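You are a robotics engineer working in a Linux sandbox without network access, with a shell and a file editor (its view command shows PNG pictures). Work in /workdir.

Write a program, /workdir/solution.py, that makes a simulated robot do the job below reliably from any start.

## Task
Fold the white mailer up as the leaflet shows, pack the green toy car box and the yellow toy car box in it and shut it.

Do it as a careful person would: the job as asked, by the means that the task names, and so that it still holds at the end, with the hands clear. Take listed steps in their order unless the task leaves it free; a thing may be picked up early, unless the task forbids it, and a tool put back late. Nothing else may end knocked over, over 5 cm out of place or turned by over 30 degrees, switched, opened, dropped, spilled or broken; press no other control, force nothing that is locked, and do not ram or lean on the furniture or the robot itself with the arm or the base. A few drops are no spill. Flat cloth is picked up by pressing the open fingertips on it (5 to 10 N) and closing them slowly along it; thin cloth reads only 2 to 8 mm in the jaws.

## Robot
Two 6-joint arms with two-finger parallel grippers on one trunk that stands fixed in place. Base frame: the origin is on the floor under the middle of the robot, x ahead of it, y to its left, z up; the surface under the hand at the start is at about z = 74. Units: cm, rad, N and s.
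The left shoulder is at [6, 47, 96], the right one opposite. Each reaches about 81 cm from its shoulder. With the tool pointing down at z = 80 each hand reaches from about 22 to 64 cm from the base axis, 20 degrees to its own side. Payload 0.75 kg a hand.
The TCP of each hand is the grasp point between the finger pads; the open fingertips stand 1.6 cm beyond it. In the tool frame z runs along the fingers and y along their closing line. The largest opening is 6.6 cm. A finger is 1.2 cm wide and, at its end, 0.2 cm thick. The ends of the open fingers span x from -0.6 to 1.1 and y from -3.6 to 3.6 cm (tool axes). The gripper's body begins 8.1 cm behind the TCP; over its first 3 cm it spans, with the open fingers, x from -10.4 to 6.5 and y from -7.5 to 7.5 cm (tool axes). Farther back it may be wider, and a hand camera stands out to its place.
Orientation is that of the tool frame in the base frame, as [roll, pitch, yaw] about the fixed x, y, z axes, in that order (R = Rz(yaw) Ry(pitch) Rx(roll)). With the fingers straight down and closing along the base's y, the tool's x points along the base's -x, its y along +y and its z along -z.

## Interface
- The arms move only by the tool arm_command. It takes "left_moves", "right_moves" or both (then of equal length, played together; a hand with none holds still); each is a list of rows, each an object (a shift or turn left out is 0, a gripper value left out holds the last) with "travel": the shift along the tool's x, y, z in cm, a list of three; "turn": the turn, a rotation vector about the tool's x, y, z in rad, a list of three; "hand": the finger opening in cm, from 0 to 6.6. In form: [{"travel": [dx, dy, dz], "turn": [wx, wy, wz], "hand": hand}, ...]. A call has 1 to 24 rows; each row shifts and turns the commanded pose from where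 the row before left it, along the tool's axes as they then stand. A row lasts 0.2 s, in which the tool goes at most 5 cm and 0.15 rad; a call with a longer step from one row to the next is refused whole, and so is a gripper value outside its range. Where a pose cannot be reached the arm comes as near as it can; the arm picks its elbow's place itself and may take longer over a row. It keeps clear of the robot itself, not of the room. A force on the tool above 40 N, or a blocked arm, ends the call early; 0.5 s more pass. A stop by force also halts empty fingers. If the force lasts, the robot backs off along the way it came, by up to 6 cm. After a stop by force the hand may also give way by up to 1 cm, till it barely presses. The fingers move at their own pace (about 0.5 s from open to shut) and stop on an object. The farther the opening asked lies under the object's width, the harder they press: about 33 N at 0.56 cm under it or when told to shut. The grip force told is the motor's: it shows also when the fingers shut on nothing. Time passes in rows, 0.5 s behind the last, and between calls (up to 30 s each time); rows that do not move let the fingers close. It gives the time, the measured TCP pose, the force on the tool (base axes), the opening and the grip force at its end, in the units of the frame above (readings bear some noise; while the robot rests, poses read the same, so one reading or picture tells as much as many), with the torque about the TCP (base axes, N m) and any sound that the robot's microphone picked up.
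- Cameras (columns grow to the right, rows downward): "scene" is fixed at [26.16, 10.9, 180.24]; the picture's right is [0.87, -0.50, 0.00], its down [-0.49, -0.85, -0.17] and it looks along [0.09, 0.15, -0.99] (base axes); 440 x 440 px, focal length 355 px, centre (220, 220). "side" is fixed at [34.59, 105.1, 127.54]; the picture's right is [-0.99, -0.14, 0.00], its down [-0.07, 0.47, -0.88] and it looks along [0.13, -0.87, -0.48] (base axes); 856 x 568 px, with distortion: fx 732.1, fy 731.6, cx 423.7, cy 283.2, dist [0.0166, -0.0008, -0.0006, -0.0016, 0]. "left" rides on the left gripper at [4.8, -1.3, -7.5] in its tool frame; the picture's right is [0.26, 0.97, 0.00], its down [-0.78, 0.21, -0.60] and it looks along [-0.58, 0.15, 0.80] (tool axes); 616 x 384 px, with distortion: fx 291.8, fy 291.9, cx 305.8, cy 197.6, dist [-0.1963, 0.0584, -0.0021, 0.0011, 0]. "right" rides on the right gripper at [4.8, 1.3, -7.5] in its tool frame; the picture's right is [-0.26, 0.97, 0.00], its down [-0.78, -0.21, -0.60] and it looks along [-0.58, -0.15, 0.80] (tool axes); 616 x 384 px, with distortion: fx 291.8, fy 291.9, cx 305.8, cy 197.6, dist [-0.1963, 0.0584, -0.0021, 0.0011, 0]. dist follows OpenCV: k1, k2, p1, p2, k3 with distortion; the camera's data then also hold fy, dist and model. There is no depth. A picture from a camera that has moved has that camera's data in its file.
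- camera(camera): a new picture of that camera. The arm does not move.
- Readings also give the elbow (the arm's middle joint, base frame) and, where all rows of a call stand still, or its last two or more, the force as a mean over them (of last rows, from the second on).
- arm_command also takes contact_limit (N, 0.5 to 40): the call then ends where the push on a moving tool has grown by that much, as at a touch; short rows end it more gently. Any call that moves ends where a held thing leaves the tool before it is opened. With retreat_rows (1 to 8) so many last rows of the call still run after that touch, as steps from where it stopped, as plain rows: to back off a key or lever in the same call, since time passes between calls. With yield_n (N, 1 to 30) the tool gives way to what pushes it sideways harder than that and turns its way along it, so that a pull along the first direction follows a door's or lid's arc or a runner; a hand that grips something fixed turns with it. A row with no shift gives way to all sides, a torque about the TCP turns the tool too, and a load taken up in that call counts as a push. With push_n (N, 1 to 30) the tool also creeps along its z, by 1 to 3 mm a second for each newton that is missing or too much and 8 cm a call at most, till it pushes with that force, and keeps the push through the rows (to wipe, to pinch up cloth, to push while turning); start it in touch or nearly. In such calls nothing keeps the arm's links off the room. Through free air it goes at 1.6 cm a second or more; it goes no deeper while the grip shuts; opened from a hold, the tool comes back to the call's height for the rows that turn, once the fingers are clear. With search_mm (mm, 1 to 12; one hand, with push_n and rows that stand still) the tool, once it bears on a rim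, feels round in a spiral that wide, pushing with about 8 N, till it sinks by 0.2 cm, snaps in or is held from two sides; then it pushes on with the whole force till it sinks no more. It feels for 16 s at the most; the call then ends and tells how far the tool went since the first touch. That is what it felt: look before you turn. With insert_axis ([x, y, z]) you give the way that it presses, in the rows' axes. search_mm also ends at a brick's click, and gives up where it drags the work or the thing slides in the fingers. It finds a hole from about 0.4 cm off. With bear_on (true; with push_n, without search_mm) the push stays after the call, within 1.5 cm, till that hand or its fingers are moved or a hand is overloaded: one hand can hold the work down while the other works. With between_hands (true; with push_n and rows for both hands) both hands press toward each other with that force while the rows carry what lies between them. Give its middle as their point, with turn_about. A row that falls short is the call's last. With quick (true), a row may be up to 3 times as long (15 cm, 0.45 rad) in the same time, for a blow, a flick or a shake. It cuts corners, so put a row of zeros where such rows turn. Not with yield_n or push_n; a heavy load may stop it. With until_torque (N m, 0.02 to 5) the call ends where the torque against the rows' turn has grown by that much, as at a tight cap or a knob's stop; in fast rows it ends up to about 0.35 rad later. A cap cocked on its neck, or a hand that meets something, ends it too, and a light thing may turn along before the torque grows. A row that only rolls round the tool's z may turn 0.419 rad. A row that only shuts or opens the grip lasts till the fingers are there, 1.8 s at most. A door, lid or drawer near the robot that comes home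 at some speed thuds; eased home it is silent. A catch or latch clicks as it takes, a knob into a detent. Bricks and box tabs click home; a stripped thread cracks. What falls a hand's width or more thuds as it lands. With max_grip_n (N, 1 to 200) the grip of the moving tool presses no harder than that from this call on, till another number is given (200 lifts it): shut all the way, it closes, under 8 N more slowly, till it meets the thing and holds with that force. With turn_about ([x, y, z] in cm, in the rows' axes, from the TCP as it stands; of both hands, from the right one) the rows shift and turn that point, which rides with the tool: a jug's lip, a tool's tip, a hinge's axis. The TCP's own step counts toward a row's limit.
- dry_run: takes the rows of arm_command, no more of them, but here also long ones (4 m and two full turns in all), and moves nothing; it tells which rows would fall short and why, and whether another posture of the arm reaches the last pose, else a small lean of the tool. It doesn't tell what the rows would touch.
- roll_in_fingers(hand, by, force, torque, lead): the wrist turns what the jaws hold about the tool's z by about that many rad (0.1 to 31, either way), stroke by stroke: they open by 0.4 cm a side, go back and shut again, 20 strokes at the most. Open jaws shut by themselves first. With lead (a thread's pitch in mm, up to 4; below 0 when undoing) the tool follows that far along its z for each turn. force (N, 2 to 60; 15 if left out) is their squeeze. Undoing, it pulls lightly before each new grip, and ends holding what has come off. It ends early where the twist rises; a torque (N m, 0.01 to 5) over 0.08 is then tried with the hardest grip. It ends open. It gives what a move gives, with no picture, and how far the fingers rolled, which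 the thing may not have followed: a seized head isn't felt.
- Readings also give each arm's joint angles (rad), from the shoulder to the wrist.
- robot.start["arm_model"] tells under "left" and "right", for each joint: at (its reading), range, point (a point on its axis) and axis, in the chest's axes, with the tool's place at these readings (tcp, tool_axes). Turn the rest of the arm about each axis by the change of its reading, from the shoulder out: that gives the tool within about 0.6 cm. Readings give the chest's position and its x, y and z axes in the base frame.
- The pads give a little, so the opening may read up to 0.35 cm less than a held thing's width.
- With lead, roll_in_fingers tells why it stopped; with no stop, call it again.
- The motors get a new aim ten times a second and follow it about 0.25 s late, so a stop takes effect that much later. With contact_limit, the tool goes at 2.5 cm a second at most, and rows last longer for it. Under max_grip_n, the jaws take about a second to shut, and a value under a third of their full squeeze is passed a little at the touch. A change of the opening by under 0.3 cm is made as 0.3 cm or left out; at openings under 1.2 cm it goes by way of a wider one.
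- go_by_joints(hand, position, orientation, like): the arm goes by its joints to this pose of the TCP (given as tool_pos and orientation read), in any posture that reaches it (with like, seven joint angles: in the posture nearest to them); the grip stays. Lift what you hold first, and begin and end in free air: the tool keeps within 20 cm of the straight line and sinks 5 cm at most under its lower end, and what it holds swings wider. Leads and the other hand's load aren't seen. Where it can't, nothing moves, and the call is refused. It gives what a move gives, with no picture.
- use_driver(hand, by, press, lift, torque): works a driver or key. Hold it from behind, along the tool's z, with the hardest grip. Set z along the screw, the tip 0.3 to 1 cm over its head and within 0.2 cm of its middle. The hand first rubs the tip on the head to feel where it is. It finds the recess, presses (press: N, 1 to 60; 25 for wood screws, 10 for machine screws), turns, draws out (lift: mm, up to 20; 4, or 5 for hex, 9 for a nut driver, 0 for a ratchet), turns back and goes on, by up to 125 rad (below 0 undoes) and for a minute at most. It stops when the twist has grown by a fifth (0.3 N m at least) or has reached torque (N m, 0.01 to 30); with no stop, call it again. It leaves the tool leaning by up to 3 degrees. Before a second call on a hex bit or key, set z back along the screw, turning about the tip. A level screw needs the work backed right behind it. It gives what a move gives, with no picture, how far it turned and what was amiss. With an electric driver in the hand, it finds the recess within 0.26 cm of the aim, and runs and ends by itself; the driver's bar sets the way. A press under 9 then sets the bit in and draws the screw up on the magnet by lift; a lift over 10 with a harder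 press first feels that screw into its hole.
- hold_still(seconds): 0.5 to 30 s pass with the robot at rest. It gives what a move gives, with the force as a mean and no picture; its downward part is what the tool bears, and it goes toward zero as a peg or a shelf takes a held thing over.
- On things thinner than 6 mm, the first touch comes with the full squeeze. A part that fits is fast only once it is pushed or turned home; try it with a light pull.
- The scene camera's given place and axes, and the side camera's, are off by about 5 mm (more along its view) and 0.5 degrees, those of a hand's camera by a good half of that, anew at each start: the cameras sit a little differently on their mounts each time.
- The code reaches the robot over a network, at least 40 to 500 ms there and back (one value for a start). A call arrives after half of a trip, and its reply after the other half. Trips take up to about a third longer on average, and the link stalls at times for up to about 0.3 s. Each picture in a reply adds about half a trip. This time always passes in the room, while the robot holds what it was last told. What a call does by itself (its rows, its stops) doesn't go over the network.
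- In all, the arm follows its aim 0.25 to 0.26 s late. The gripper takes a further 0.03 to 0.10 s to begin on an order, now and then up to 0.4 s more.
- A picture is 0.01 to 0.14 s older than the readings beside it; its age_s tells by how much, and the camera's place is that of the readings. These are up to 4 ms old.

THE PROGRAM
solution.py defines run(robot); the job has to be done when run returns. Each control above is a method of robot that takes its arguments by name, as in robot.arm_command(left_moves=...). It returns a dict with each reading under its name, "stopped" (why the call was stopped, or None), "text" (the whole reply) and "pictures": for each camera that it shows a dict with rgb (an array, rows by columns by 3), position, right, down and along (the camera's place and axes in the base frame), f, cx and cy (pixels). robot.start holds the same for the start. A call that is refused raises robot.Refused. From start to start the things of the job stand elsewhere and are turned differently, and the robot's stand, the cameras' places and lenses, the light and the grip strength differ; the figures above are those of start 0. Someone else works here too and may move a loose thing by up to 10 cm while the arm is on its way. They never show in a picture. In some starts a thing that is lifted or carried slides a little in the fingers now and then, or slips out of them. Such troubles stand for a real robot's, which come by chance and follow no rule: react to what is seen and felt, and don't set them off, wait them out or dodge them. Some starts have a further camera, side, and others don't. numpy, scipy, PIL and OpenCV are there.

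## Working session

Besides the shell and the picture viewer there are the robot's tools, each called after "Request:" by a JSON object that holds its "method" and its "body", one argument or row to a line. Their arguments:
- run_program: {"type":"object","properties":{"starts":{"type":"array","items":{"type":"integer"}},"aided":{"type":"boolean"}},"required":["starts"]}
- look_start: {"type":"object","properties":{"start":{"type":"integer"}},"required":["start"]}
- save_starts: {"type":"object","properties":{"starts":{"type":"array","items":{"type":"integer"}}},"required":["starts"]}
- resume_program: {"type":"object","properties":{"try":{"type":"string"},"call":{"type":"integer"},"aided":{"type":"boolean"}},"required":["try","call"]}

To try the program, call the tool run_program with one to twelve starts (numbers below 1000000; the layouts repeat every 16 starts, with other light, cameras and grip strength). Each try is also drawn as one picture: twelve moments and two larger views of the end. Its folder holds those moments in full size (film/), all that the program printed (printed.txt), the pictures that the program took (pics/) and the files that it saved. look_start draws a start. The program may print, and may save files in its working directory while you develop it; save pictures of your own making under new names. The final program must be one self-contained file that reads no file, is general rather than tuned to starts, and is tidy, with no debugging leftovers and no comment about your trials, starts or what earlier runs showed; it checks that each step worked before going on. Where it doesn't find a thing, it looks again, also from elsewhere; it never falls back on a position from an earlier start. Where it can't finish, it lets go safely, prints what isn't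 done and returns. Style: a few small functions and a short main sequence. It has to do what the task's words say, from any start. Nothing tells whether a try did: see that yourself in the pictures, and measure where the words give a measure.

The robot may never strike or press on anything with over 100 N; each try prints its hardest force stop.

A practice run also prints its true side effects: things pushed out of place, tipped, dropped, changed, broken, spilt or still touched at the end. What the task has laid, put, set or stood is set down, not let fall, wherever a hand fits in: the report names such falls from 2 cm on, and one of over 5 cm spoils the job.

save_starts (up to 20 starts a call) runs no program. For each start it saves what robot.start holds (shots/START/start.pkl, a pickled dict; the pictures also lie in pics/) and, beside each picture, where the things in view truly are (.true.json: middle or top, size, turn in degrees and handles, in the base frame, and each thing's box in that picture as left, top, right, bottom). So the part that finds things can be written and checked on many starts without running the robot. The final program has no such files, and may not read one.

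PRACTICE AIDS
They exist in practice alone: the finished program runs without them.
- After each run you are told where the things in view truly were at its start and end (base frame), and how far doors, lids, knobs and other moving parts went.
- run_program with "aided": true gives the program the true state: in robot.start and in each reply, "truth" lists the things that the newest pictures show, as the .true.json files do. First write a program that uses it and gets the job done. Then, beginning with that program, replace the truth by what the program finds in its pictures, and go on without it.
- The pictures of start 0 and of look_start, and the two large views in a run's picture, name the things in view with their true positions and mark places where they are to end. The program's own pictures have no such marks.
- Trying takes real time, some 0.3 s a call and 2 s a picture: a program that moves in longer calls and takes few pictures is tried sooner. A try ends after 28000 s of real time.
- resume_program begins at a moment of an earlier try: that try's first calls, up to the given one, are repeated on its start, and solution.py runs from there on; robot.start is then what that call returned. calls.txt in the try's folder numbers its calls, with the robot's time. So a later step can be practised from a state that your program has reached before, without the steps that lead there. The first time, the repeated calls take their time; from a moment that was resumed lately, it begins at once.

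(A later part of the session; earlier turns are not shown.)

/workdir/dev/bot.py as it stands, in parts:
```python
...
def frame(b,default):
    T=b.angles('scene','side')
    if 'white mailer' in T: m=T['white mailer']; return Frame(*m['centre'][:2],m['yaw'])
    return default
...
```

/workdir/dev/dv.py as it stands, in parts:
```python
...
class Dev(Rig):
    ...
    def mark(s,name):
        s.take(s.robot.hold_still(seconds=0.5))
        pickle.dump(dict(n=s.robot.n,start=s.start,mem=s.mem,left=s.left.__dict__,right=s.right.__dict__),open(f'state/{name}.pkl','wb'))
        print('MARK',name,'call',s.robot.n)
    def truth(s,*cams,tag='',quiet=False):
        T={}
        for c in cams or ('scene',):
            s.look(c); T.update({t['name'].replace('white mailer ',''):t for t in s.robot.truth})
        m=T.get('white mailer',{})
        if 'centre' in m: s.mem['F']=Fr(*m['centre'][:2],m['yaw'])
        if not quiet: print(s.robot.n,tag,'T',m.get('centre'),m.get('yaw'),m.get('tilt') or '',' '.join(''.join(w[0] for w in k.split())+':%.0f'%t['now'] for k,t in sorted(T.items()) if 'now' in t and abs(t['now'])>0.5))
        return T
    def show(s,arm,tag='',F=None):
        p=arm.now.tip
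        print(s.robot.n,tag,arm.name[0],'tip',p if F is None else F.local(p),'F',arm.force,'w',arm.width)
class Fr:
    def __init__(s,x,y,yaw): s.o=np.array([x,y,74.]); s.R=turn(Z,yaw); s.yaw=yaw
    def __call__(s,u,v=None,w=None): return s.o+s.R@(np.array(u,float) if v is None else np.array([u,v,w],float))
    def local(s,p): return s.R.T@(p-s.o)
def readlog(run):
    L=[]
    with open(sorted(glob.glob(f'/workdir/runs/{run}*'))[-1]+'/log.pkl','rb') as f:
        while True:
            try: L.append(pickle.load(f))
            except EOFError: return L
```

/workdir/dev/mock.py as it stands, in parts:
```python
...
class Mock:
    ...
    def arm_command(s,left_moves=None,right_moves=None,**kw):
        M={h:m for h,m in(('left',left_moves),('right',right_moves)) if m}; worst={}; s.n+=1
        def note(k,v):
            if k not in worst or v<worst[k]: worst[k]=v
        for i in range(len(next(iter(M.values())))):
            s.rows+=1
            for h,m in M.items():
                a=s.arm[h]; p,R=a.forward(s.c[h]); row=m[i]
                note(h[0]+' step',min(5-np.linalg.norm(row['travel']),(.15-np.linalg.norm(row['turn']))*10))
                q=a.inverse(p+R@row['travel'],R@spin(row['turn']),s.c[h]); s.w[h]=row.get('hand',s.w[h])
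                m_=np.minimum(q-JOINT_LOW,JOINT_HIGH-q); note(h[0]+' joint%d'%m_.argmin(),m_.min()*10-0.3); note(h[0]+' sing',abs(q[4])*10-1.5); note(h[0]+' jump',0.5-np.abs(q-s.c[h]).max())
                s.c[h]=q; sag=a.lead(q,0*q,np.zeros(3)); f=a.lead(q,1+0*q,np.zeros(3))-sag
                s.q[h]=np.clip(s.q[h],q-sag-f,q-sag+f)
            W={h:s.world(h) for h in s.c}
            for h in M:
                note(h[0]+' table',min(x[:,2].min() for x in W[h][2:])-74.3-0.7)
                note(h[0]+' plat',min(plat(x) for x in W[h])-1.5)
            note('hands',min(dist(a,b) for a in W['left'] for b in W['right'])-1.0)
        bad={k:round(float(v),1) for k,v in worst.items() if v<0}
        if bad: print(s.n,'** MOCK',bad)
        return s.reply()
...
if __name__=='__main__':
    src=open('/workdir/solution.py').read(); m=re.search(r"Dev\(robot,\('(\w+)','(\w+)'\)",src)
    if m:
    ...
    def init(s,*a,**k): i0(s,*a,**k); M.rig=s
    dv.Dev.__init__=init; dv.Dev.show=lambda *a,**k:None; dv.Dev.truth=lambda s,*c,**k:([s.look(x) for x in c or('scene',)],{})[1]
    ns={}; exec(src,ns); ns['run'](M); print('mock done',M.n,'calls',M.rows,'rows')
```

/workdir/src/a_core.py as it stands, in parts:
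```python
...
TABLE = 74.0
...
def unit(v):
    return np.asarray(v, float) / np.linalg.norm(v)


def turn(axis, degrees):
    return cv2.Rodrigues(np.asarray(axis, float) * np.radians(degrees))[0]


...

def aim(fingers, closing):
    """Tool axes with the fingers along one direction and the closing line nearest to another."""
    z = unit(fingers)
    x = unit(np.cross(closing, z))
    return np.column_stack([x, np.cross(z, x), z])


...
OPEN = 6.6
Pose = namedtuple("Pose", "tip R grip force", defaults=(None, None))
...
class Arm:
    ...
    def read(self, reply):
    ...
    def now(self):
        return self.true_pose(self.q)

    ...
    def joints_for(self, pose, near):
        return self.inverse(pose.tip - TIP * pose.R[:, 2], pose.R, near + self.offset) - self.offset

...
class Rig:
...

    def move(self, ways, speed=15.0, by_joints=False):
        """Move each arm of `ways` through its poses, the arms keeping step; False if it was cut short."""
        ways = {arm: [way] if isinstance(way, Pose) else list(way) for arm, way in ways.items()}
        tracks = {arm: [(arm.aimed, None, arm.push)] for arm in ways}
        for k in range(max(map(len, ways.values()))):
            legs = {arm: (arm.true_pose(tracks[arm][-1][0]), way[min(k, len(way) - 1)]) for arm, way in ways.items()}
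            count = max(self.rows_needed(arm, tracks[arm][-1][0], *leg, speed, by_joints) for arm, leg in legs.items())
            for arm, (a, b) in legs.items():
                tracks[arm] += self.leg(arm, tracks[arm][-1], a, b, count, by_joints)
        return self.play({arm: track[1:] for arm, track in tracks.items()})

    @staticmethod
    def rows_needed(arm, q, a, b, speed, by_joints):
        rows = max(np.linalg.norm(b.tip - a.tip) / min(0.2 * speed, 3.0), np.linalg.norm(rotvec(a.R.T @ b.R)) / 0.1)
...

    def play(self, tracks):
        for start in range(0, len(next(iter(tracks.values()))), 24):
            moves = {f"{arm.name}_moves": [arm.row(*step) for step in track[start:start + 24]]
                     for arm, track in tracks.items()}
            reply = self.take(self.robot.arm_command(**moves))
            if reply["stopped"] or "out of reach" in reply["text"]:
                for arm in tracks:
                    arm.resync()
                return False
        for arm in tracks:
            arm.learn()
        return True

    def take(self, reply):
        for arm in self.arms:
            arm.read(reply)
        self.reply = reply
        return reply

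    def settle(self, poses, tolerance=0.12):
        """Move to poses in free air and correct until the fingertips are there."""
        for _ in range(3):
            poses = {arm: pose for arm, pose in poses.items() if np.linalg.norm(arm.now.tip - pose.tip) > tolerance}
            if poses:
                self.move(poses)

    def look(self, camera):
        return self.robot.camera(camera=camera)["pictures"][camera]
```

View /workdir/runs/015_start14/film.png

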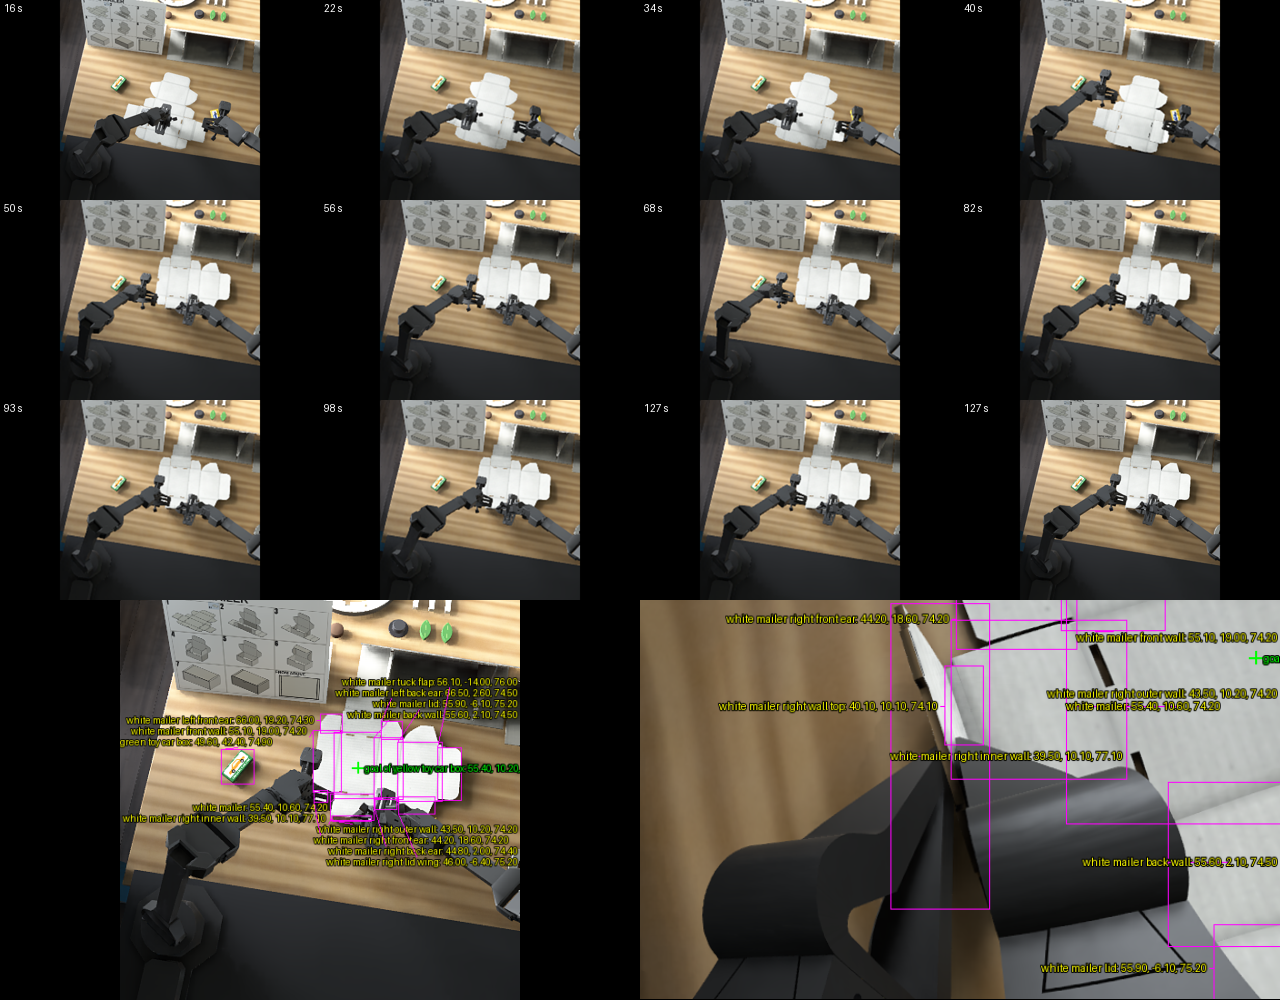

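```bash
cd /workdir && python3 dev/mock.py 2>&1| grep -i 'mock\|fail' | head -5
```

```text
  File "/workdir/dev/mock.py", line 79, in <module>
    ns={}; exec(src,ns); ns['run'](M); print('mock done',M.n,'calls',M.rows,'rows')
```

Request:
{"method": "resume_program", "body": {
  "try": "014_start14",
  "call": 22,
  "aided": true
}}

```text
start 14: the program ran to its end; ended at 130 s after 48 calls; force stops 0; side effects: swap mailer back is still touched; swap mailer left back ear is still touched; picture: runs/016_start14/film.png
truly, at the start (base frame, cm): white mailer middle [32.3, 14.4, 74.1], turned -96.0 degrees; green toy car box middle [49.6, 42.4, 74.9], turned -28.0 degrees; white mailer inside top [32.7, 14.4, 74.3], turned -96.0 degrees; yellow toy car box middle [38.9, -11.4, 74.9], turned 20.0 degrees; white mailer right inner wall middle [30.2, -4.1, 74.1], turned to 0.0 degrees (shut 90.0, open 0.0); white mailer right wall top middle [30.6, -0.8, 74.1], turned to 0.0 degrees (shut 90.0, open 0.0); white mailer right back ear middle [39.3, 2.7, 74.1], turned to 0.0 degrees (shut 90.0, open 0.0); white mailer right outer wall middle [31.0, 2.6, 74.1], turned to -0.0 degrees (shut 90.0, open 0.0); white mailer right lid wing middle [47.8, 2.7, 74.1], turned to 0.0 degrees (shut 90.0, open 0.0); white mailer right front ear middle [22.8, 4.6, 74.1], turned to -0.0 degrees (shut 90.0, open 0.0); white mailer back wall middle [40.7, 13.5, 74.1], turned to -0.0 degrees (shut 90.0, open 0.0); white mailer lid middle [48.9, 12.6, 74.1], turned to -0.0 degrees (shut 90.0, open 0.0); white mailer front wall middle [23.9, 15.4, 74.1], turned to 0.0 degrees (shut 90.0, open 0.0); white mailer left inner wall middle [34.4, 32.9, 74.1],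 turned to 0.0 degrees (shut 90.0, open 0.0); white mailer left wall top middle [34.0, 29.6, 74.1], turned to 0.0 degrees (shut 90.0, open 0.0); white mailer left back ear middle [41.8, 24.3, 74.1], turned to 0.0 degrees (shut 90.0, open 0.0)
truly, at the end (base frame, cm): white mailer middle [32.3, 14.6, 74.2], turned -97.0 degrees; green toy car box middle [49.6, 42.4, 74.9], turned -28.0 degrees; white mailer inside top [32.7, 14.5, 74.3], turned -97.0 degrees; yellow toy car box middle [38.9, -11.4, 74.9], turned 20.0 degrees; white mailer left back ear middle [41.5, 21.5, 76.5], turned to 101.5 degrees (shut 90.0, open 0.0); white mailer right back ear middle [39.2, 2.8, 74.2], turned to 0.0 degrees (shut 90.0, open 0.0); white mailer back wall middle [40.7, 13.6, 74.1], turned to -0.0 degrees (shut 90.0, open 0.0); white mailer right lid wing middle [47.8, 2.7, 74.2], turned to 0.0 degrees (shut 90.0, open 0.0); white mailer right outer wall middle [30.9, 2.8, 74.2], turned to 0.0 degrees (shut 90.0, open 0.0); white mailer left outer wall middle [33.7, 26.4, 74.2], turned to -0.0 degrees (shut 90.0, open 0.0); white mailer left lid wing middle [50.1, 22.4, 74.2], turned to 0.0 degrees (shut 90.0, open 0.0); white mailer lid middle [48.9, 12.6, 74.2], turned to 0.1 degrees (shut 90.0, open 0.0); white mailer left wall top middle [34.1, 29.8, 74.2], turned to -0.0 degrees (shut 90.0, open 0.0); white mailer right wall top middle [30.4, -0.6, 74.2], turned to 0.2 degrees (shut 90.0, open 0.0); white mailer left inner wall middle [34.5, 33.1, 74.2], turned to -0.0 degrees (shut 90.0, open 0.0); white mailer right inner wall middle [30.1, -3.6, 75.5], turned to 26.7 degrees (shut 90.0, open 0.0)
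truly, parts that move: white mailer right inner wall turns from 90 (shut) to 0 (open) degrees: 0 at the start, 0 to 26.7 on the way, 26.7 at the end; white mailer right wall top turns from 90 (shut) to 0 (open) degrees: 0 at the start, 0 to 0.2 on the way, 0.2 at the end; white mailer right back ear turns from 90 (shut) to 0 (open) degrees: 0 at the start, 0 to 0 on the way, 0 at the end; white mailer right outer wall turns from 90 (shut) to 0 (open) degrees: -0 at the start, -0 to -0 on the way, 0 at the end; white mailer right lid wing turns from 90 (shut) to 0 (open) degrees: 0 at the start, 0 to 0 on the way, 0 at the end; white mailer right front ear turns from 90 (shut) to 0 (open) degrees: -0 at the start, -0 to -0 on the way, 0 at the end; white mailer back wall turns from 90 (shut) to 0 (open) degrees: -0 at the start, -0 to -0 on the way, -0 at the end; white mailer lid turns from 90 (shut) to 0 (open) degrees: -0 at the start, -0 to 0.1 on the way, 0.1 at the end
28  T [32.2, 14.5, 74.2] -96.0  riw:27
36  T [32.2, 14.5, 74.2] -96.0  lbe:50 riw:27
38 rel T [32.2, 14.5, 74.2] -96.0  lbe:22 riw:27
41 at 70 T [32.3, 14.6, 74.2] -97.0  lbe:81 riw:27
43 rel T [32.3, 14.6, 74.2] -97.0  lbe:54 riw:27
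45 at 90 T [32.3, 14.6, 74.2] -97.0  lbe:98 riw:27
47 rel T [32.3, 14.6, 74.2] -97.0  lbe:55 riw:27
50 at 90 T [32.3, 14.6, 74.2] -97.0  lbe:96 riw:27
52 rel T [32.3, 14.6, 74.2] -97.0  lbe:56 riw:27
54 at 110 T [32.3, 14.6, 74.2] -97.0  lbe:110 riw:27
56 rel T [32.3, 14.6, 74.2] -97.0  lbe:63 riw:27
58 at 130 T [32.3, 14.6, 74.2] -97.0  lbe:128 riw:27
60 rel T [32.3, 14.6, 74.2] -97.0  lbe:74 riw:27
62 at 150 T [32.3, 14.6, 74.2] -97.0  lbe:150 riw:27
64 rel T [32.3, 14.6, 74.2] -97.0  lbe:89 riw:27
66 at 165 T [32.3, 14.6, 74.2] -97.0  lbe:165 riw:27
68 rel T [32.3, 14.6, 74.2] -97.0  lbe:102 riw:27
70 later T [32.3, 14.6, 74.2] -97.0  lbe:102 riw:27
```

```bash
cd /workdir
python3 - <<'E'
s=open('/workdir/src/a_core.py').read()
s=s.replace('''def aim(fingers, closing):
    """Tool axes with the fingers along one direction and the closing line nearest to another."""
    z = unit(fingers)
    x = unit(np.cross(closing, z))
    return np.column_stack([x, np.cross(z, x), z])
''','''def aim(fingers, camera):
    """Tool axes with the fingers along one direction and the hand's camera toward another."""
    z = unit(fingers)
    y = unit(np.cross(z, camera))
    return np.column_stack([np.cross(y, z), y, z])


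class Frame:
    """Axes on the table: u to the mailer's right, v to its back, w up; `side` -1 mirrors u."""

    def __init__(self, x, y, yaw, side=1):
        self.place, self.side = np.array([x, y, yaw], float), side
        self.origin = np.array([x, y, TABLE])
        self.axes = turn(Z, yaw) @ np.diag([side, 1.0, 1.0])

    def __call__(self, point):
        return self.origin + np.asarray(point, float) @ self.axes.T

    def local(self, point):
        return (point - self.origin) @ self.axes

    def seen_by(self, arm):
        """The same axes with u pointing to that arm's side."""
        return Frame(*self.place, arm.side)

    def pose(self, point, fingers, camera, grip=0.0, finger=None, force=None):
        """Fingertips at a point; with `finger`, the one that lies that way is put there."""
        R = aim(self.axes @ fingers, self.axes @ camera)
        tip = self(point)
        if finger is not None:
            tip = tip - R[:, 1] * np.sign(R[:, 1] @ self.axes @ finger) * grip / 2
        return Pose(tip, R, grip, None if force is None else self.axes @ force)


def down(lean, toward=0.0):
    """Direction of fingers whose hand leans by `lean` degrees, to u (toward = 0) or to v (90)."""
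    return -turn(Z, toward) @ turn(Y, lean) @ Z
''')
s=s.replace("def move(self, ways, speed=15.0, by_joints=False):","def move(self, ways, speed=15.0, by_joints=False, **options):")
s=s.replace("for arm, track in tracks.items()})\n\n    @staticmethod\n    def rows_needed","for arm, track in tracks.items()}, options)\n\n    @staticmethod\n    def rows_needed")
s=s.replace("def play(self, tracks):","def play(self, tracks, options):").replace("arm_command(**moves))","arm_command(**moves, **options))")
s=s.replace('''    def settle(self''','''    def travel(self, poses, clear=12.0):
        """Rise to `clear` above the table, swing over to the poses and come down to them."""
        high = lambda pose: Pose(np.r_[pose.tip[:2], max(pose.tip[2], TABLE + clear)], pose.R, pose.grip)
        self.move({arm: high(arm.goal) for arm in poses})
        self.move({arm: high(pose) for arm, pose in poses.items()}, by_joints=True)
        self.move(poses)

    def settle(self''')
open('/workdir/src/a_core.py','w').write(s)
s=open('/workdir/dev/dv.py').read()
s=s.replace("s.mem['F']=Fr(","s.mem['F']=Frame(")
s=s[:s.index('class Fr:')]+s[s.index('def readlog'):]
open('/workdir/dev/dv.py','w').write(s)
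s=open('/workdir/dev/mock.py').read()
s=s.replace("dv.Dev.truth=lambda s,*c,**k:([s.look(x) for x in c or('scene',)],{})[1]","dv.Dev.truth=lambda s,*c,**k:([s.look(x) for x in c or('scene',)],{})[1]; dv.MOCK[0]=1")
open('/workdir/dev/mock.py','w').write(s)
open('/workdir/dev/dv.py','a').write("MOCK=[0]\n")
E
cat > solution.py <<'E'
import sys; sys.path.insert(0,'/workdir/dev')
from dv import *
def carpose(x,y,yaw,w,g): return Frame(x,y,yaw).pose([0,0,w],-Z,-X,g)
def run(robot):
    b=Dev(robot); L,R=b.arms
    L.offset=np.radians([-2.2,-0.3,0.4,4.7,0.8,0.1]); R.offset=np.radians([0.4,0.6,-1.3,-1.8,2.9,-2.6])
    F=b.mem['F']=Frame(32.3,14.4,-96.4)
    b.travel({R:carpose(38.9,-11.4,20,5,OPEN)})
    T=b.truth('right'); c=T.get('yellow toy car box',dict(centre=[38.9,-11.4],yaw=20)); c=(*c['centre'][:2],c['yaw'])
    b.move({R:[carpose(*c,4,OPEN),carpose(*c,.5,OPEN)]},speed=6); b.move({R:[carpose(*c,.5,0)]},max_grip_n=8); b.show(R,'gripped')
    b.travel({R:carpose(27,-24,0,1.5,0)},clear=5); b.move({R:carpose(27,-24,0,.4,0)},speed=3); b.move({R:carpose(27,-24,0,.4,OPEN)},max_grip_n=200)
    b.move({R:carpose(27,-24,0,12,OPEN)})
    for it in range(2):
        F=b.mem['F']; G=Frame(36.5,4,-90)
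        P=lambda F,arm,w,f=None:F.seen_by(arm).pose([12,0,w],down(20),-Y,0,force=f)
        b.travel({a:P(F,a,1.2) for a in b.arms},clear=6)
        b.move({a:P(F,a,.28,-6*Z) for a in b.arms},speed=3)
        for a in b.arms: b.show(a,'',F)
        b.move({a:[P(Frame(*(F.place+t*(G.place-F.place))),a,.28,-6*Z) for t in np.linspace(.2,1,5)] for a in b.arms},speed=6)
        for a in b.arms: b.show(a,'',G)
        b.move({a:[a.now._replace(tip=a.now.tip+.5*Z),P(G,a,8)] for a in b.arms},speed=5)
        b.truth('scene','side')
        if MOCK[0]: b.mem['F']=G
    b.mark('ready')
E
python3 dev/mock.py 2>&1| grep -i 'mock\|fail\|error' | head
```

```text
mock done 30 calls 124 rows
```

Request:
{"method": "run_program", "body": {
  "starts": [14],
  "aided": true
}}

```text
start 14: the program ran to its end; ended at 45 s after 30 calls; force stops 0; side effects: none; picture: runs/017_start14/film.png
truly, at the start (base frame, cm): white mailer middle [32.3, 14.4, 74.1], turned -96.0 degrees; green toy car box middle [49.6, 42.4, 74.9], turned -28.0 degrees; white mailer inside top [32.7, 14.4, 74.3], turned -96.0 degrees; yellow toy car box middle [38.9, -11.4, 74.9], turned 20.0 degrees; white mailer right inner wall middle [30.2, -4.1, 74.1], turned to 0.0 degrees (shut 90.0, open 0.0); white mailer right wall top middle [30.6, -0.8, 74.1], turned to 0.0 degrees (shut 90.0, open 0.0); white mailer right back ear middle [39.3, 2.7, 74.1], turned to 0.0 degrees (shut 90.0, open 0.0); white mailer right outer wall middle [31.0, 2.6, 74.1], turned to -0.0 degrees (shut 90.0, open 0.0); white mailer right lid wing middle [47.8, 2.7, 74.1], turned to 0.0 degrees (shut 90.0, open 0.0); white mailer right front ear middle [22.8, 4.6, 74.1], turned to -0.0 degrees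 (shut 90.0, open 0.0); white mailer back wall middle [40.7, 13.5, 74.1], turned to -0.0 degrees (shut 90.0, open 0.0); white mailer lid middle [48.9, 12.6, 74.1], turned to -0.0 degrees (shut 90.0, open 0.0); white mailer front wall middle [23.9, 15.4, 74.1], turned to 0.0 degrees (shut 90.0, open 0.0); white mailer left inner wall middle [34.4, 32.9, 74.1], turned to 0.0 degrees (shut 90.0, open 0.0); white mailer left wall top middle [34.0, 29.6, 74.1], turned to 0.0 degrees (shut 90.0, open 0.0); white mailer left back ear middle [41.8, 24.3, 74.1], turned to 0.0 degrees (shut 90.0, open 0.0)
truly, at the end (base frame, cm): white mailer middle [36.5, 4.7, 74.2], turned -93.0 degrees; green toy car box middle [49.6, 42.4, 74.9], turned -28.0 degrees; white mailer inside top [36.9, 4.7, 74.3], turned -93.0 degrees; yellow toy car box middle [33.8, -19.0, 74.9], turned -3.0 degrees; white mailer left outer wall middle [37.0, 16.6, 74.2], turned to -0.0 degrees (shut 90.0, open 0.0); white mailer right outer wall middle [35.9, -7.1, 74.2], turned to 0.0 degrees (shut 90.0, open 0.0); white mailer right wall top middle [35.8, -10.5, 74.2], turned to 0.1 degrees (shut 90.0, open 0.0); white mailer left wall top middle [37.1, 20.0, 74.2], turned to 0.2 degrees (shut 90.0, open 0.0); white mailer right inner wall middle [35.6, -13.8, 74.2], turned to 0.0 degrees (shut 90.0, open 0.0); white mailer left inner wall middle [37.3, 23.3, 74.2], turned to 0.0 degrees (shut 90.0, open 0.0); white mailer right back ear middle [44.3, -6.5, 74.2], turned to 0.0 degrees (shut 90.0, open 0.0); white mailer left front ear middle [28.6, 16.0, 74.2], turned to 0.0 degrees (shut 90.0, open 0.0); white mailer left back ear middle [45.3, 15.2, 74.2], turned to 0.1 degrees (shut 90.0, open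 0.0); white mailer right front ear middle [27.7, -5.7, 74.2], turned to 0.0 degrees (shut 90.0, open 0.0); white mailer front wall middle [28.1, 5.1, 74.2], turned to 0.0 degrees (shut 90.0, open 0.0); white mailer back wall middle [44.9, 4.4, 74.2], turned to -0.0 degrees (shut 90.0, open 0.0)
truly, parts that move: white mailer right inner wall turns from 90 (shut) to 0 (open) degrees: 0 at the start, 0 to 0 on the way, 0 at the end; white mailer right wall top turns from 90 (shut) to 0 (open) degrees: 0 at the start, 0 to 0.1 on the way, 0.1 at the end; white mailer right back ear turns from 90 (shut) to 0 (open) degrees: 0 at the start, 0 to 0 on the way, 0 at the end; white mailer right outer wall turns from 90 (shut) to 0 (open) degrees: -0 at the start, -0 to -0 on the way, 0 at the end; white mailer right lid wing turns from 90 (shut) to 0 (open) degrees: 0 at the start, 0 to 0 on the way, 0 at the end; white mailer right front ear turns from 90 (shut) to 0 (open) degrees: -0 at the start, -0 to -0 on the way, 0 at the end; white mailer back wall turns from 90 (shut) to 0 (open) degrees: -0 at the start, -0 to -0 on the way, -0 at the end; white mailer lid turns from 90 (shut) to 0 (open) degrees: -0 at the start, -0 to -0 on the way, -0 at the end
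4  T [32.3, 14.4, 74.1] -96.0  
6 gripped r tip [ 36.15 -13.9   74.32] F [ 2.1  0.4 -2.2] w 5.75
17  l tip [-12.11  -0.24   0.23] F [-5.7  4.7 13.9] w 0.0
17  r tip [12.14 -0.04  0.23] F [-3.7 -8.1 10. ] w 0.0
18  l tip [-12.68   0.42   0.27] F [-3.8  7.2  9.4] w 0.0
18  r tip [11.53 -0.55  0.34] F [2.1 5.4 1.2] w 0.0
21  T [36.1, 5.5, 74.2] -93.0  
25  l tip [-12.11  -0.02   0.24] F [-2.9  3.  10.9] w 0.0
25  r tip [12.09 -0.05  0.29] F [ -5.8 -10.4  13.8] w 0.0
26  l tip [-12.67   0.44   0.25] F [-3.4  8.8 11. ] w 0.0
26  r tip [11.57 -0.67  0.33] F [2.  6.  2.1] w 0.0
29  T [36.5, 4.7, 74.2] -93.0  
MARK ready call 30
```

```bash
cd /workdir && python3 - <<'E'
s=open('/workdir/src/a_core.py').read()
s=s.replace('''    def look(self''','''    def insist(self, poses, along=(1, 1, 1), rounds=2, limit=1.5):
        """Against a load, aim beyond the poses by what the fingertips fell short."""
        extra = {arm: np.zeros(3) for arm in poses}
        for _ in range(rounds):
            for arm, pose in poses.items():
                extra[arm] = np.clip(extra[arm] + (pose.tip - arm.now.tip) * along, -limit, limit)
            self.move({arm: pose._replace(tip=pose.tip + extra[arm]) for arm, pose in poses.items()}, speed=3)

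    def grip(self, arm, width, **options):
        self.take(self.robot.arm_command(**{f"{arm.name}_moves": [{"hand": width}]}, **options))

    def look(self''')
open('/workdir/src/a_core.py','w').write(s)
s=open('/workdir/dev/mock.py').read()
s=s.replace("row=m[i]\n","row=dict(travel=[0,0,0],turn=[0,0,0])|m[i]\n")
open('/workdir/dev/mock.py','w').write(s)
s=open('/workdir/solution.py').read()
s=s.replace("b.move({R:[carpose(*c,.5,0)]},max_grip_n=8)","b.grip(R,0,max_grip_n=8)").replace("b.move({R:carpose(27,-24,0,.4,OPEN)},max_grip_n=200)","b.grip(R,OPEN,max_grip_n=200)")
s=s.replace("range(2)","range(1)").replace("        for a in b.arms: b.show(a,'',G)","        b.insist({a:P(G,a,.28,-6*Z) for a in b.arms},(1,1,0))\n        for a in b.arms: b.show(a,'',G)")
open('/workdir/solution.py','w').write(s)
E
python3 dev/mock.py 2>&1| grep -i 'mock\|fail\|error' | head
```

```text
mock done 24 calls 105 rows
```

Request:
{"method": "run_program", "body": {
  "starts": [14],
  "aided": true
}}

```text
start 14: the program ran to its end; ended at 40 s after 24 calls; force stops 0; side effects: none; picture: runs/018_start14/film.png
truly, at the start (base frame, cm): white mailer middle [32.3, 14.4, 74.1], turned -96.0 degrees; green toy car box middle [49.6, 42.4, 74.9], turned -28.0 degrees; white mailer inside top [32.7, 14.4, 74.3], turned -96.0 degrees; yellow toy car box middle [38.9, -11.4, 74.9], turned 20.0 degrees; white mailer right inner wall middle [30.2, -4.1, 74.1], turned to 0.0 degrees (shut 90.0, open 0.0); white mailer right wall top middle [30.6, -0.8, 74.1], turned to 0.0 degrees (shut 90.0, open 0.0); white mailer right back ear middle [39.3, 2.7, 74.1], turned to 0.0 degrees (shut 90.0, open 0.0); white mailer right outer wall middle [31.0, 2.6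, 74.1], turned to -0.0 degrees (shut 90.0, open 0.0); white mailer right lid wing middle [47.8, 2.7, 74.1], turned to 0.0 degrees (shut 90.0, open 0.0); white mailer right front ear middle [22.8, 4.6, 74.1], turned to -0.0 degrees (shut 90.0, open 0.0); white mailer back wall middle [40.7, 13.5, 74.1], turned to -0.0 degrees (shut 90.0, open 0.0); white mailer lid middle [48.9, 12.6, 74.1], turned to -0.0 degrees (shut 90.0, open 0.0); white mailer front wall middle [23.9, 15.4, 74.1], turned to 0.0 degrees (shut 90.0, open 0.0); white mailer left inner wall middle [34.4, 32.9, 74.1], turned to 0.0 degrees (shut 90.0, open 0.0); white mailer left wall top middle [34.0, 29.6, 74.1], turned to 0.0 degrees (shut 90.0, open 0.0); white mailer left back ear middle [41.8, 24.3, 74.1], turned to 0.0 degrees (shut 90.0, open 0.0)
truly, at the end (base frame, cm): white mailer middle [36.3, 5.0, 74.2], turned -92.0 degrees; green toy car box middle [49.6, 42.4, 74.9], turned -28.0 degrees; white mailer inside top [36.7, 5.0, 74.3], turned -92.0 degrees; yellow toy car box middle [27.0, -24.1, 74.9], turned 0.0 degrees; white mailer left outer wall middle [36.6, 16.9, 74.1], turned to -0.0 degrees (shut 90.0, open 0.0); white mailer right outer wall middle [36.0, -6.9, 74.1], turned to -0.0 degrees (shut 90.0, open 0.0); white mailer right wall top middle [35.9, -10.3, 74.2], turned to 0.1 degrees (shut 90.0, open 0.0); white mailer left wall top middle [36.7, 20.3, 74.2], turned to 0.2 degrees (shut 90.0, open 0.0); white mailer right inner wall middle [35.8, -13.6, 74.2], turned to 0.0 degrees (shut 90.0, open 0.0); white mailer left inner wall middle [36.8, 23.6, 74.2], turned to 0.0 degrees (shut 90.0, open 0.0); white mailer right back ear middle [44.3, -6.1, 74.2], turned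 to 0.0 degrees (shut 90.0, open 0.0); white mailer left back ear middle [44.9, 15.6, 74.2], turned to 0.1 degrees (shut 90.0, open 0.0); white mailer left front ear middle [28.3, 16.1, 74.2], turned to 0.0 degrees (shut 90.0, open 0.0); white mailer right front ear middle [27.7, -5.6, 74.2], turned to 0.0 degrees (shut 90.0, open 0.0); white mailer back wall middle [44.8, 4.7, 74.2], turned to 0.0 degrees (shut 90.0, open 0.0); white mailer front wall middle [27.9, 5.2, 74.2], turned to 0.0 degrees (shut 90.0, open 0.0)
truly, parts that move: white mailer right inner wall turns from 90 (shut) to 0 (open) degrees: 0 at the start, 0 to 0 on the way, 0 at the end; white mailer right wall top turns from 90 (shut) to 0 (open) degrees: 0 at the start, 0 to 0.1 on the way, 0.1 at the end; white mailer right back ear turns from 90 (shut) to 0 (open) degrees: 0 at the start, 0 to 0 on the way, 0 at the end; white mailer right outer wall turns from 90 (shut) to 0 (open) degrees: -0 at the start, -0 to -0 on the way, -0 at the end; white mailer right lid wing turns from 90 (shut) to 0 (open) degrees: 0 at the start, 0 to 0 on the way, 0 at the end; white mailer right front ear turns from 90 (shut) to 0 (open) degrees: -0 at the start, -0 to -0 on the way, 0 at the end; white mailer back wall turns from 90 (shut) to 0 (open) degrees: -0 at the start, -0 to -0 on the way, 0 at the end; white mailer lid turns from 90 (shut) to 0 (open) degrees: -0 at the start, -0 to -0 on the way, -0 at the end
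4  T [32.3, 14.4, 74.1] -96.0  
6 gripped r tip [ 38.91 -11.42  74.23] F [-2.  -2.3  3.2] w 3.9
17  l tip [-12.12  -0.18   0.25] F [-0.3  0.6  9. ] w 0.0
17  r tip [12.11 -0.05  0.27] F [-2.8 -7.4  9.8] w 0.0
20  l tip [-12.01   0.24   0.29] F [6.2 0.3 2.6] w 0.0
20  r tip [12.08  0.02  0.29] F [-6.9 -7.4 11.7] w 0.0
23  T [36.3, 5.0, 74.2] -92.0  
MARK ready call 24
```

```bash
cd /workdir && python3 - <<'E'
s=open('/workdir/dev/dv.py').read()
s=s.replace("""        if 'centre' in m: s.mem['F']=Frame(*m['centre'][:2],m['yaw'])
""","""        if 'centre' in m:
            yaw=m['yaw']
            for k in('front wall','back wall','left outer wall','right outer wall'):
                if k in T: a=np.degrees(np.arctan2(T[k]['axis'][1],T[k]['axis'][0])); yaw=(m['yaw']*2+(a-m['yaw']+45)%90-45)/2; break
            s.mem['F']=Frame(*m['centre'][:2],yaw)
""")
open('/workdir/dev/dv.py','w').write(s)
E
cat > src/c_fold.py <<'E'


# ---------------------------------------------------------------- folding

CARD = 0.28


class Crease(namedtuple("Crease", "at out up length")):
    """A fold line through `at`; its flap lies along `out` and folds toward `up`."""

    def along(self, angle):
        return np.cos(np.radians(angle)) * self.out + np.sin(np.radians(angle)) * self.up

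    def point(self, angle, radius, behind=0.0):
        return self.at + radius * self.along(angle) - behind * self.along(angle + 90)

    def resistance(self, angle, radius):
        """The push that holds the flap at an angle."""
        bend = np.radians(min(angle, 17 + (angle - 17) / 3))
        return 1.5 * self.length * bend / radius * self.along(angle + 90)


def steps(start, end, step=10):
    return np.linspace(start, end, int(np.ceil(abs(end - start) / step)) + 1)[1:]


def hold(rig, arm, frame, u, v, lean=35, toward=0, push=18.0):
    """Pin the card to the table with the shut fingers."""
    side = frame.seen_by(arm)
    at = lambda w, force=None: side.pose([u, v, w], down(lean, toward), -Y, force=force)
    rig.travel({arm: at(1.2)}, clear=5)
    rig.move({arm: at(CARD + 0.05, -push * Z)}, speed=2)


def let_go(rig, arm, rise=4.0):
    """Ease a pressing finger off the card."""
    now = arm.now
    rig.move({arm: [Pose(now.tip + 0.3 * Z, now.R), Pose(now.tip + rise * Z, now.R)]}, speed=5)


def pry_up(rig, arm, side, crease, width, angle, camera=-Y, preload=9.0, fingers=None):
    """Set one open finger on the table against a flap's free edge and carry the edge up by friction."""
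    fingers = -np.cos(0.26) * Z - np.sin(0.26) * crease.out if fingers is None else fingers
    at = lambda point, force=None: side.pose(point, fingers, camera, OPEN, crease.out, force)
    foot = crease.at * [1, 1, 0] + width * crease.out
    rig.move({arm: at(foot + 0.5 * crease.out + 3 * Z)})
    rig.settle({arm: at(foot + 0.45 * crease.out + 0.8 * Z)})
    rig.move({arm: at(foot + 0.4 * crease.out, -3 * Z)}, speed=2)
    rig.move({arm: at(foot - 0.1 * crease.out - 0.05 * Z, -preload * crease.out)}, speed=2)
    rig.move({arm: [at(crease.point(a, width - 0.1, 0.1), -preload * crease.along(a)) for a in steps(0, angle)]}, speed=5)
    rig.move({arm: [at(crease.point(angle, width + 1.5)), at(crease.point(angle - 20, width + 3))]}, speed=8)
E
cat > solution.py <<'E'
import sys; sys.path.insert(0,'/workdir/dev')
from dv import *
def run(robot):
    b=Dev(robot,('018','ready')); L,R=b.arms
    F=b.mem['F']=Frame(36.3,5.0,-91.6); S=F.seen_by(R)
    hold(b,L,F,1,0,35,-20,20)
    ear=Crease(np.array([8.49,7.8,.14]),X,Z,5.6)
    b.travel({R:S.pose([14,7.8,4],down(15),-Y,OPEN,X)},clear=6)
    pry_up(b,R,S,ear,4.91,60,preload=8); b.truth('right')
    wall=Crease(np.array([8.49,5.4,.14]),Y,Z,17)
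    def G(th,ep,g,back=0,f=None):
        d=wall.along(th); e=Crease(wall.point(th,3),X,wall.along(th+90),5.6); s=np.radians(th/2)
        z=-(e.along(ep)*np.cos(s)+d*np.sin(s))
        return S.pose(e.point(ep,3.2)-back*z,z,-d,g,force=f)
    b.move({R:[G(0,55,5.5,3),G(0,55,5.5)]},speed=6); b.grip(R,0,max_grip_n=8); b.show(R,'grip',F); b.truth('right')
    for th in (45,90):
        b.move({R:[G(a,55,0,0,wall.resistance(a,5)) for a in steps(th-45,th)]},speed=6); b.show(R,'',F); b.truth('right','side')
    b.mark('wall90')
    b.move({R:[G(90,a,0,0,wall.resistance(90,5)) for a in steps(55,-30)]},speed=6); b.show(R,'',F); b.truth('right','side')
    b.move({R:[G(90,a,0,0,wall.resistance(90,5)) for a in steps(-30,10)]},speed=6)
    b.grip(R,3); b.move({R:G(90,10,3,5)},speed=6); b.truth('right','side')
E
python3 dev/mock.py 2>&1| grep -i 'mock\|fail\|error' | head
```

```text
47 ** MOCK {'r sing': -1.5, 'r jump': -1.1}
  File "/workdir/dev/mock.py", line 79, in <module>
    ns={}; exec(src,ns); ns['run'](M); print('mock done',M.n,'calls',M.rows,'rows')
    raise Failure(f"the {arm.name} arm cannot reach {b.tip.round()} {q.round(2)}")
dv.Failure: the right arm cannot reach [40. -6. 77.] [ 0.86  0.57  2.02 -3.24  0.17  3.29]
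```

```bash
cd /workdir && cat > /tmp/sing.py <<'E'
import sys; sys.path.insert(0,'/workdir/dev')
from dv import *
st=pickle.load(open('/workdir/shots/14/start.pkl','rb'))
for h in('right','left'):
  a=Arm(h,st); S=Frame(36.5,4,-90,a.side)
  for pt in ([0,0,.3],[9,8,3],[6,-6,3],[8,0,3],[9,4,13],[20,0,0]):
    print(h[0],pt,end=' ')
    for lean in (0,15,30,45,60):
        o=[]
        for tw in ((0,) if lean==0 else (-90,-45,0,45,90)):
            q=a.joints_for(S.pose(pt,down(lean,tw),[0,-1,0.01]),np.array([.8,.5,1.5,0,1,.8]))
            o.append('%d'%abs(np.degrees(q[4])) if q[2]>.4 and q[1]<1.17 else 'x')
        print('|',lean,':',' '.join(o),end=' ')
    print()
E
python3 /tmp/sing.py
```

```text
r [0, 0, 0.3] | 0 : x | 15 : 62 47 51 71 x | 30 : 54 22 32 70 x | 45 : 55 13 27 x x | 60 : 61 33 39 x x 
r [9, 8, 3] | 0 : 72 | 15 : 54 44 53 73 x | 30 : 44 18 40 77 x | 45 : 43 7 38 x x | 60 : 51 32 47 x x 
r [6, -6, 3] | 0 : 60 | 15 : 50 37 39 55 73 | 30 : 48 16 24 57 89 | 45 : 52 19 27 63 x | 60 : 62 42 44 72 x 
r [8, 0, 3] | 0 : 63 | 15 : 50 38 43 61 79 | 30 : 44 14 30 64 x | 45 : 47 15 31 70 x | 60 : 57 39 45 80 x 
r [9, 4, 13] | 0 : 79 | 15 : 64 54 60 78 99 | 30 : 54 29 46 80 x | 45 : 51 7 40 84 x | 60 : 56 22 45 90 x 
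r [20, 0, 0] | 0 : 44 | 15 : 31 21 30 47 61 | 30 : 28 3 27 56 79 | 45 : 39 30 38 67 98 | 60 : 55 58 55 80 x 
l [0, 0, 0.3] | 0 : 60 | 15 : 47 35 40 58 76 | 30 : 42 11 28 61 x | 45 : 46 17 31 69 x | 60 : 57 42 46 79 x 
l [9, 8, 3] | 0 : 60 | 15 : 43 36 46 64 80 | 30 : 33 11 38 71 x | 45 : 36 15 42 81 x | 60 : 49 41 53 92 x 
l [6, -6, 3] | 0 : 49 | 15 : 40 27 32 48 63 | 30 : 38 8 23 53 79 | 45 : 46 25 32 62 95 | 60 : 59 51 51 73 x 
l [8, 0, 3] | 0 : 52 | 15 : 39 29 37 54 69 | 30 : 35 5 29 60 86 | 45 : 41 21 36 69 105 | 60 : 55 48 51 80 x 
l [9, 4, 13] | 0 : 69 | 15 : 54 47 55 71 86 | 30 : 44 23 45 76 105 | 45 : 43 1 44 83 x | 60 : 51 28 52 91 x 
l [20, 0, 0] | 0 : 37 | 15 : 22 15 28 44 55 | 30 : 22 11 30 55 74 | 45 : 38 39 43 68 92 | 60 : 58 68 59 81 110 
```

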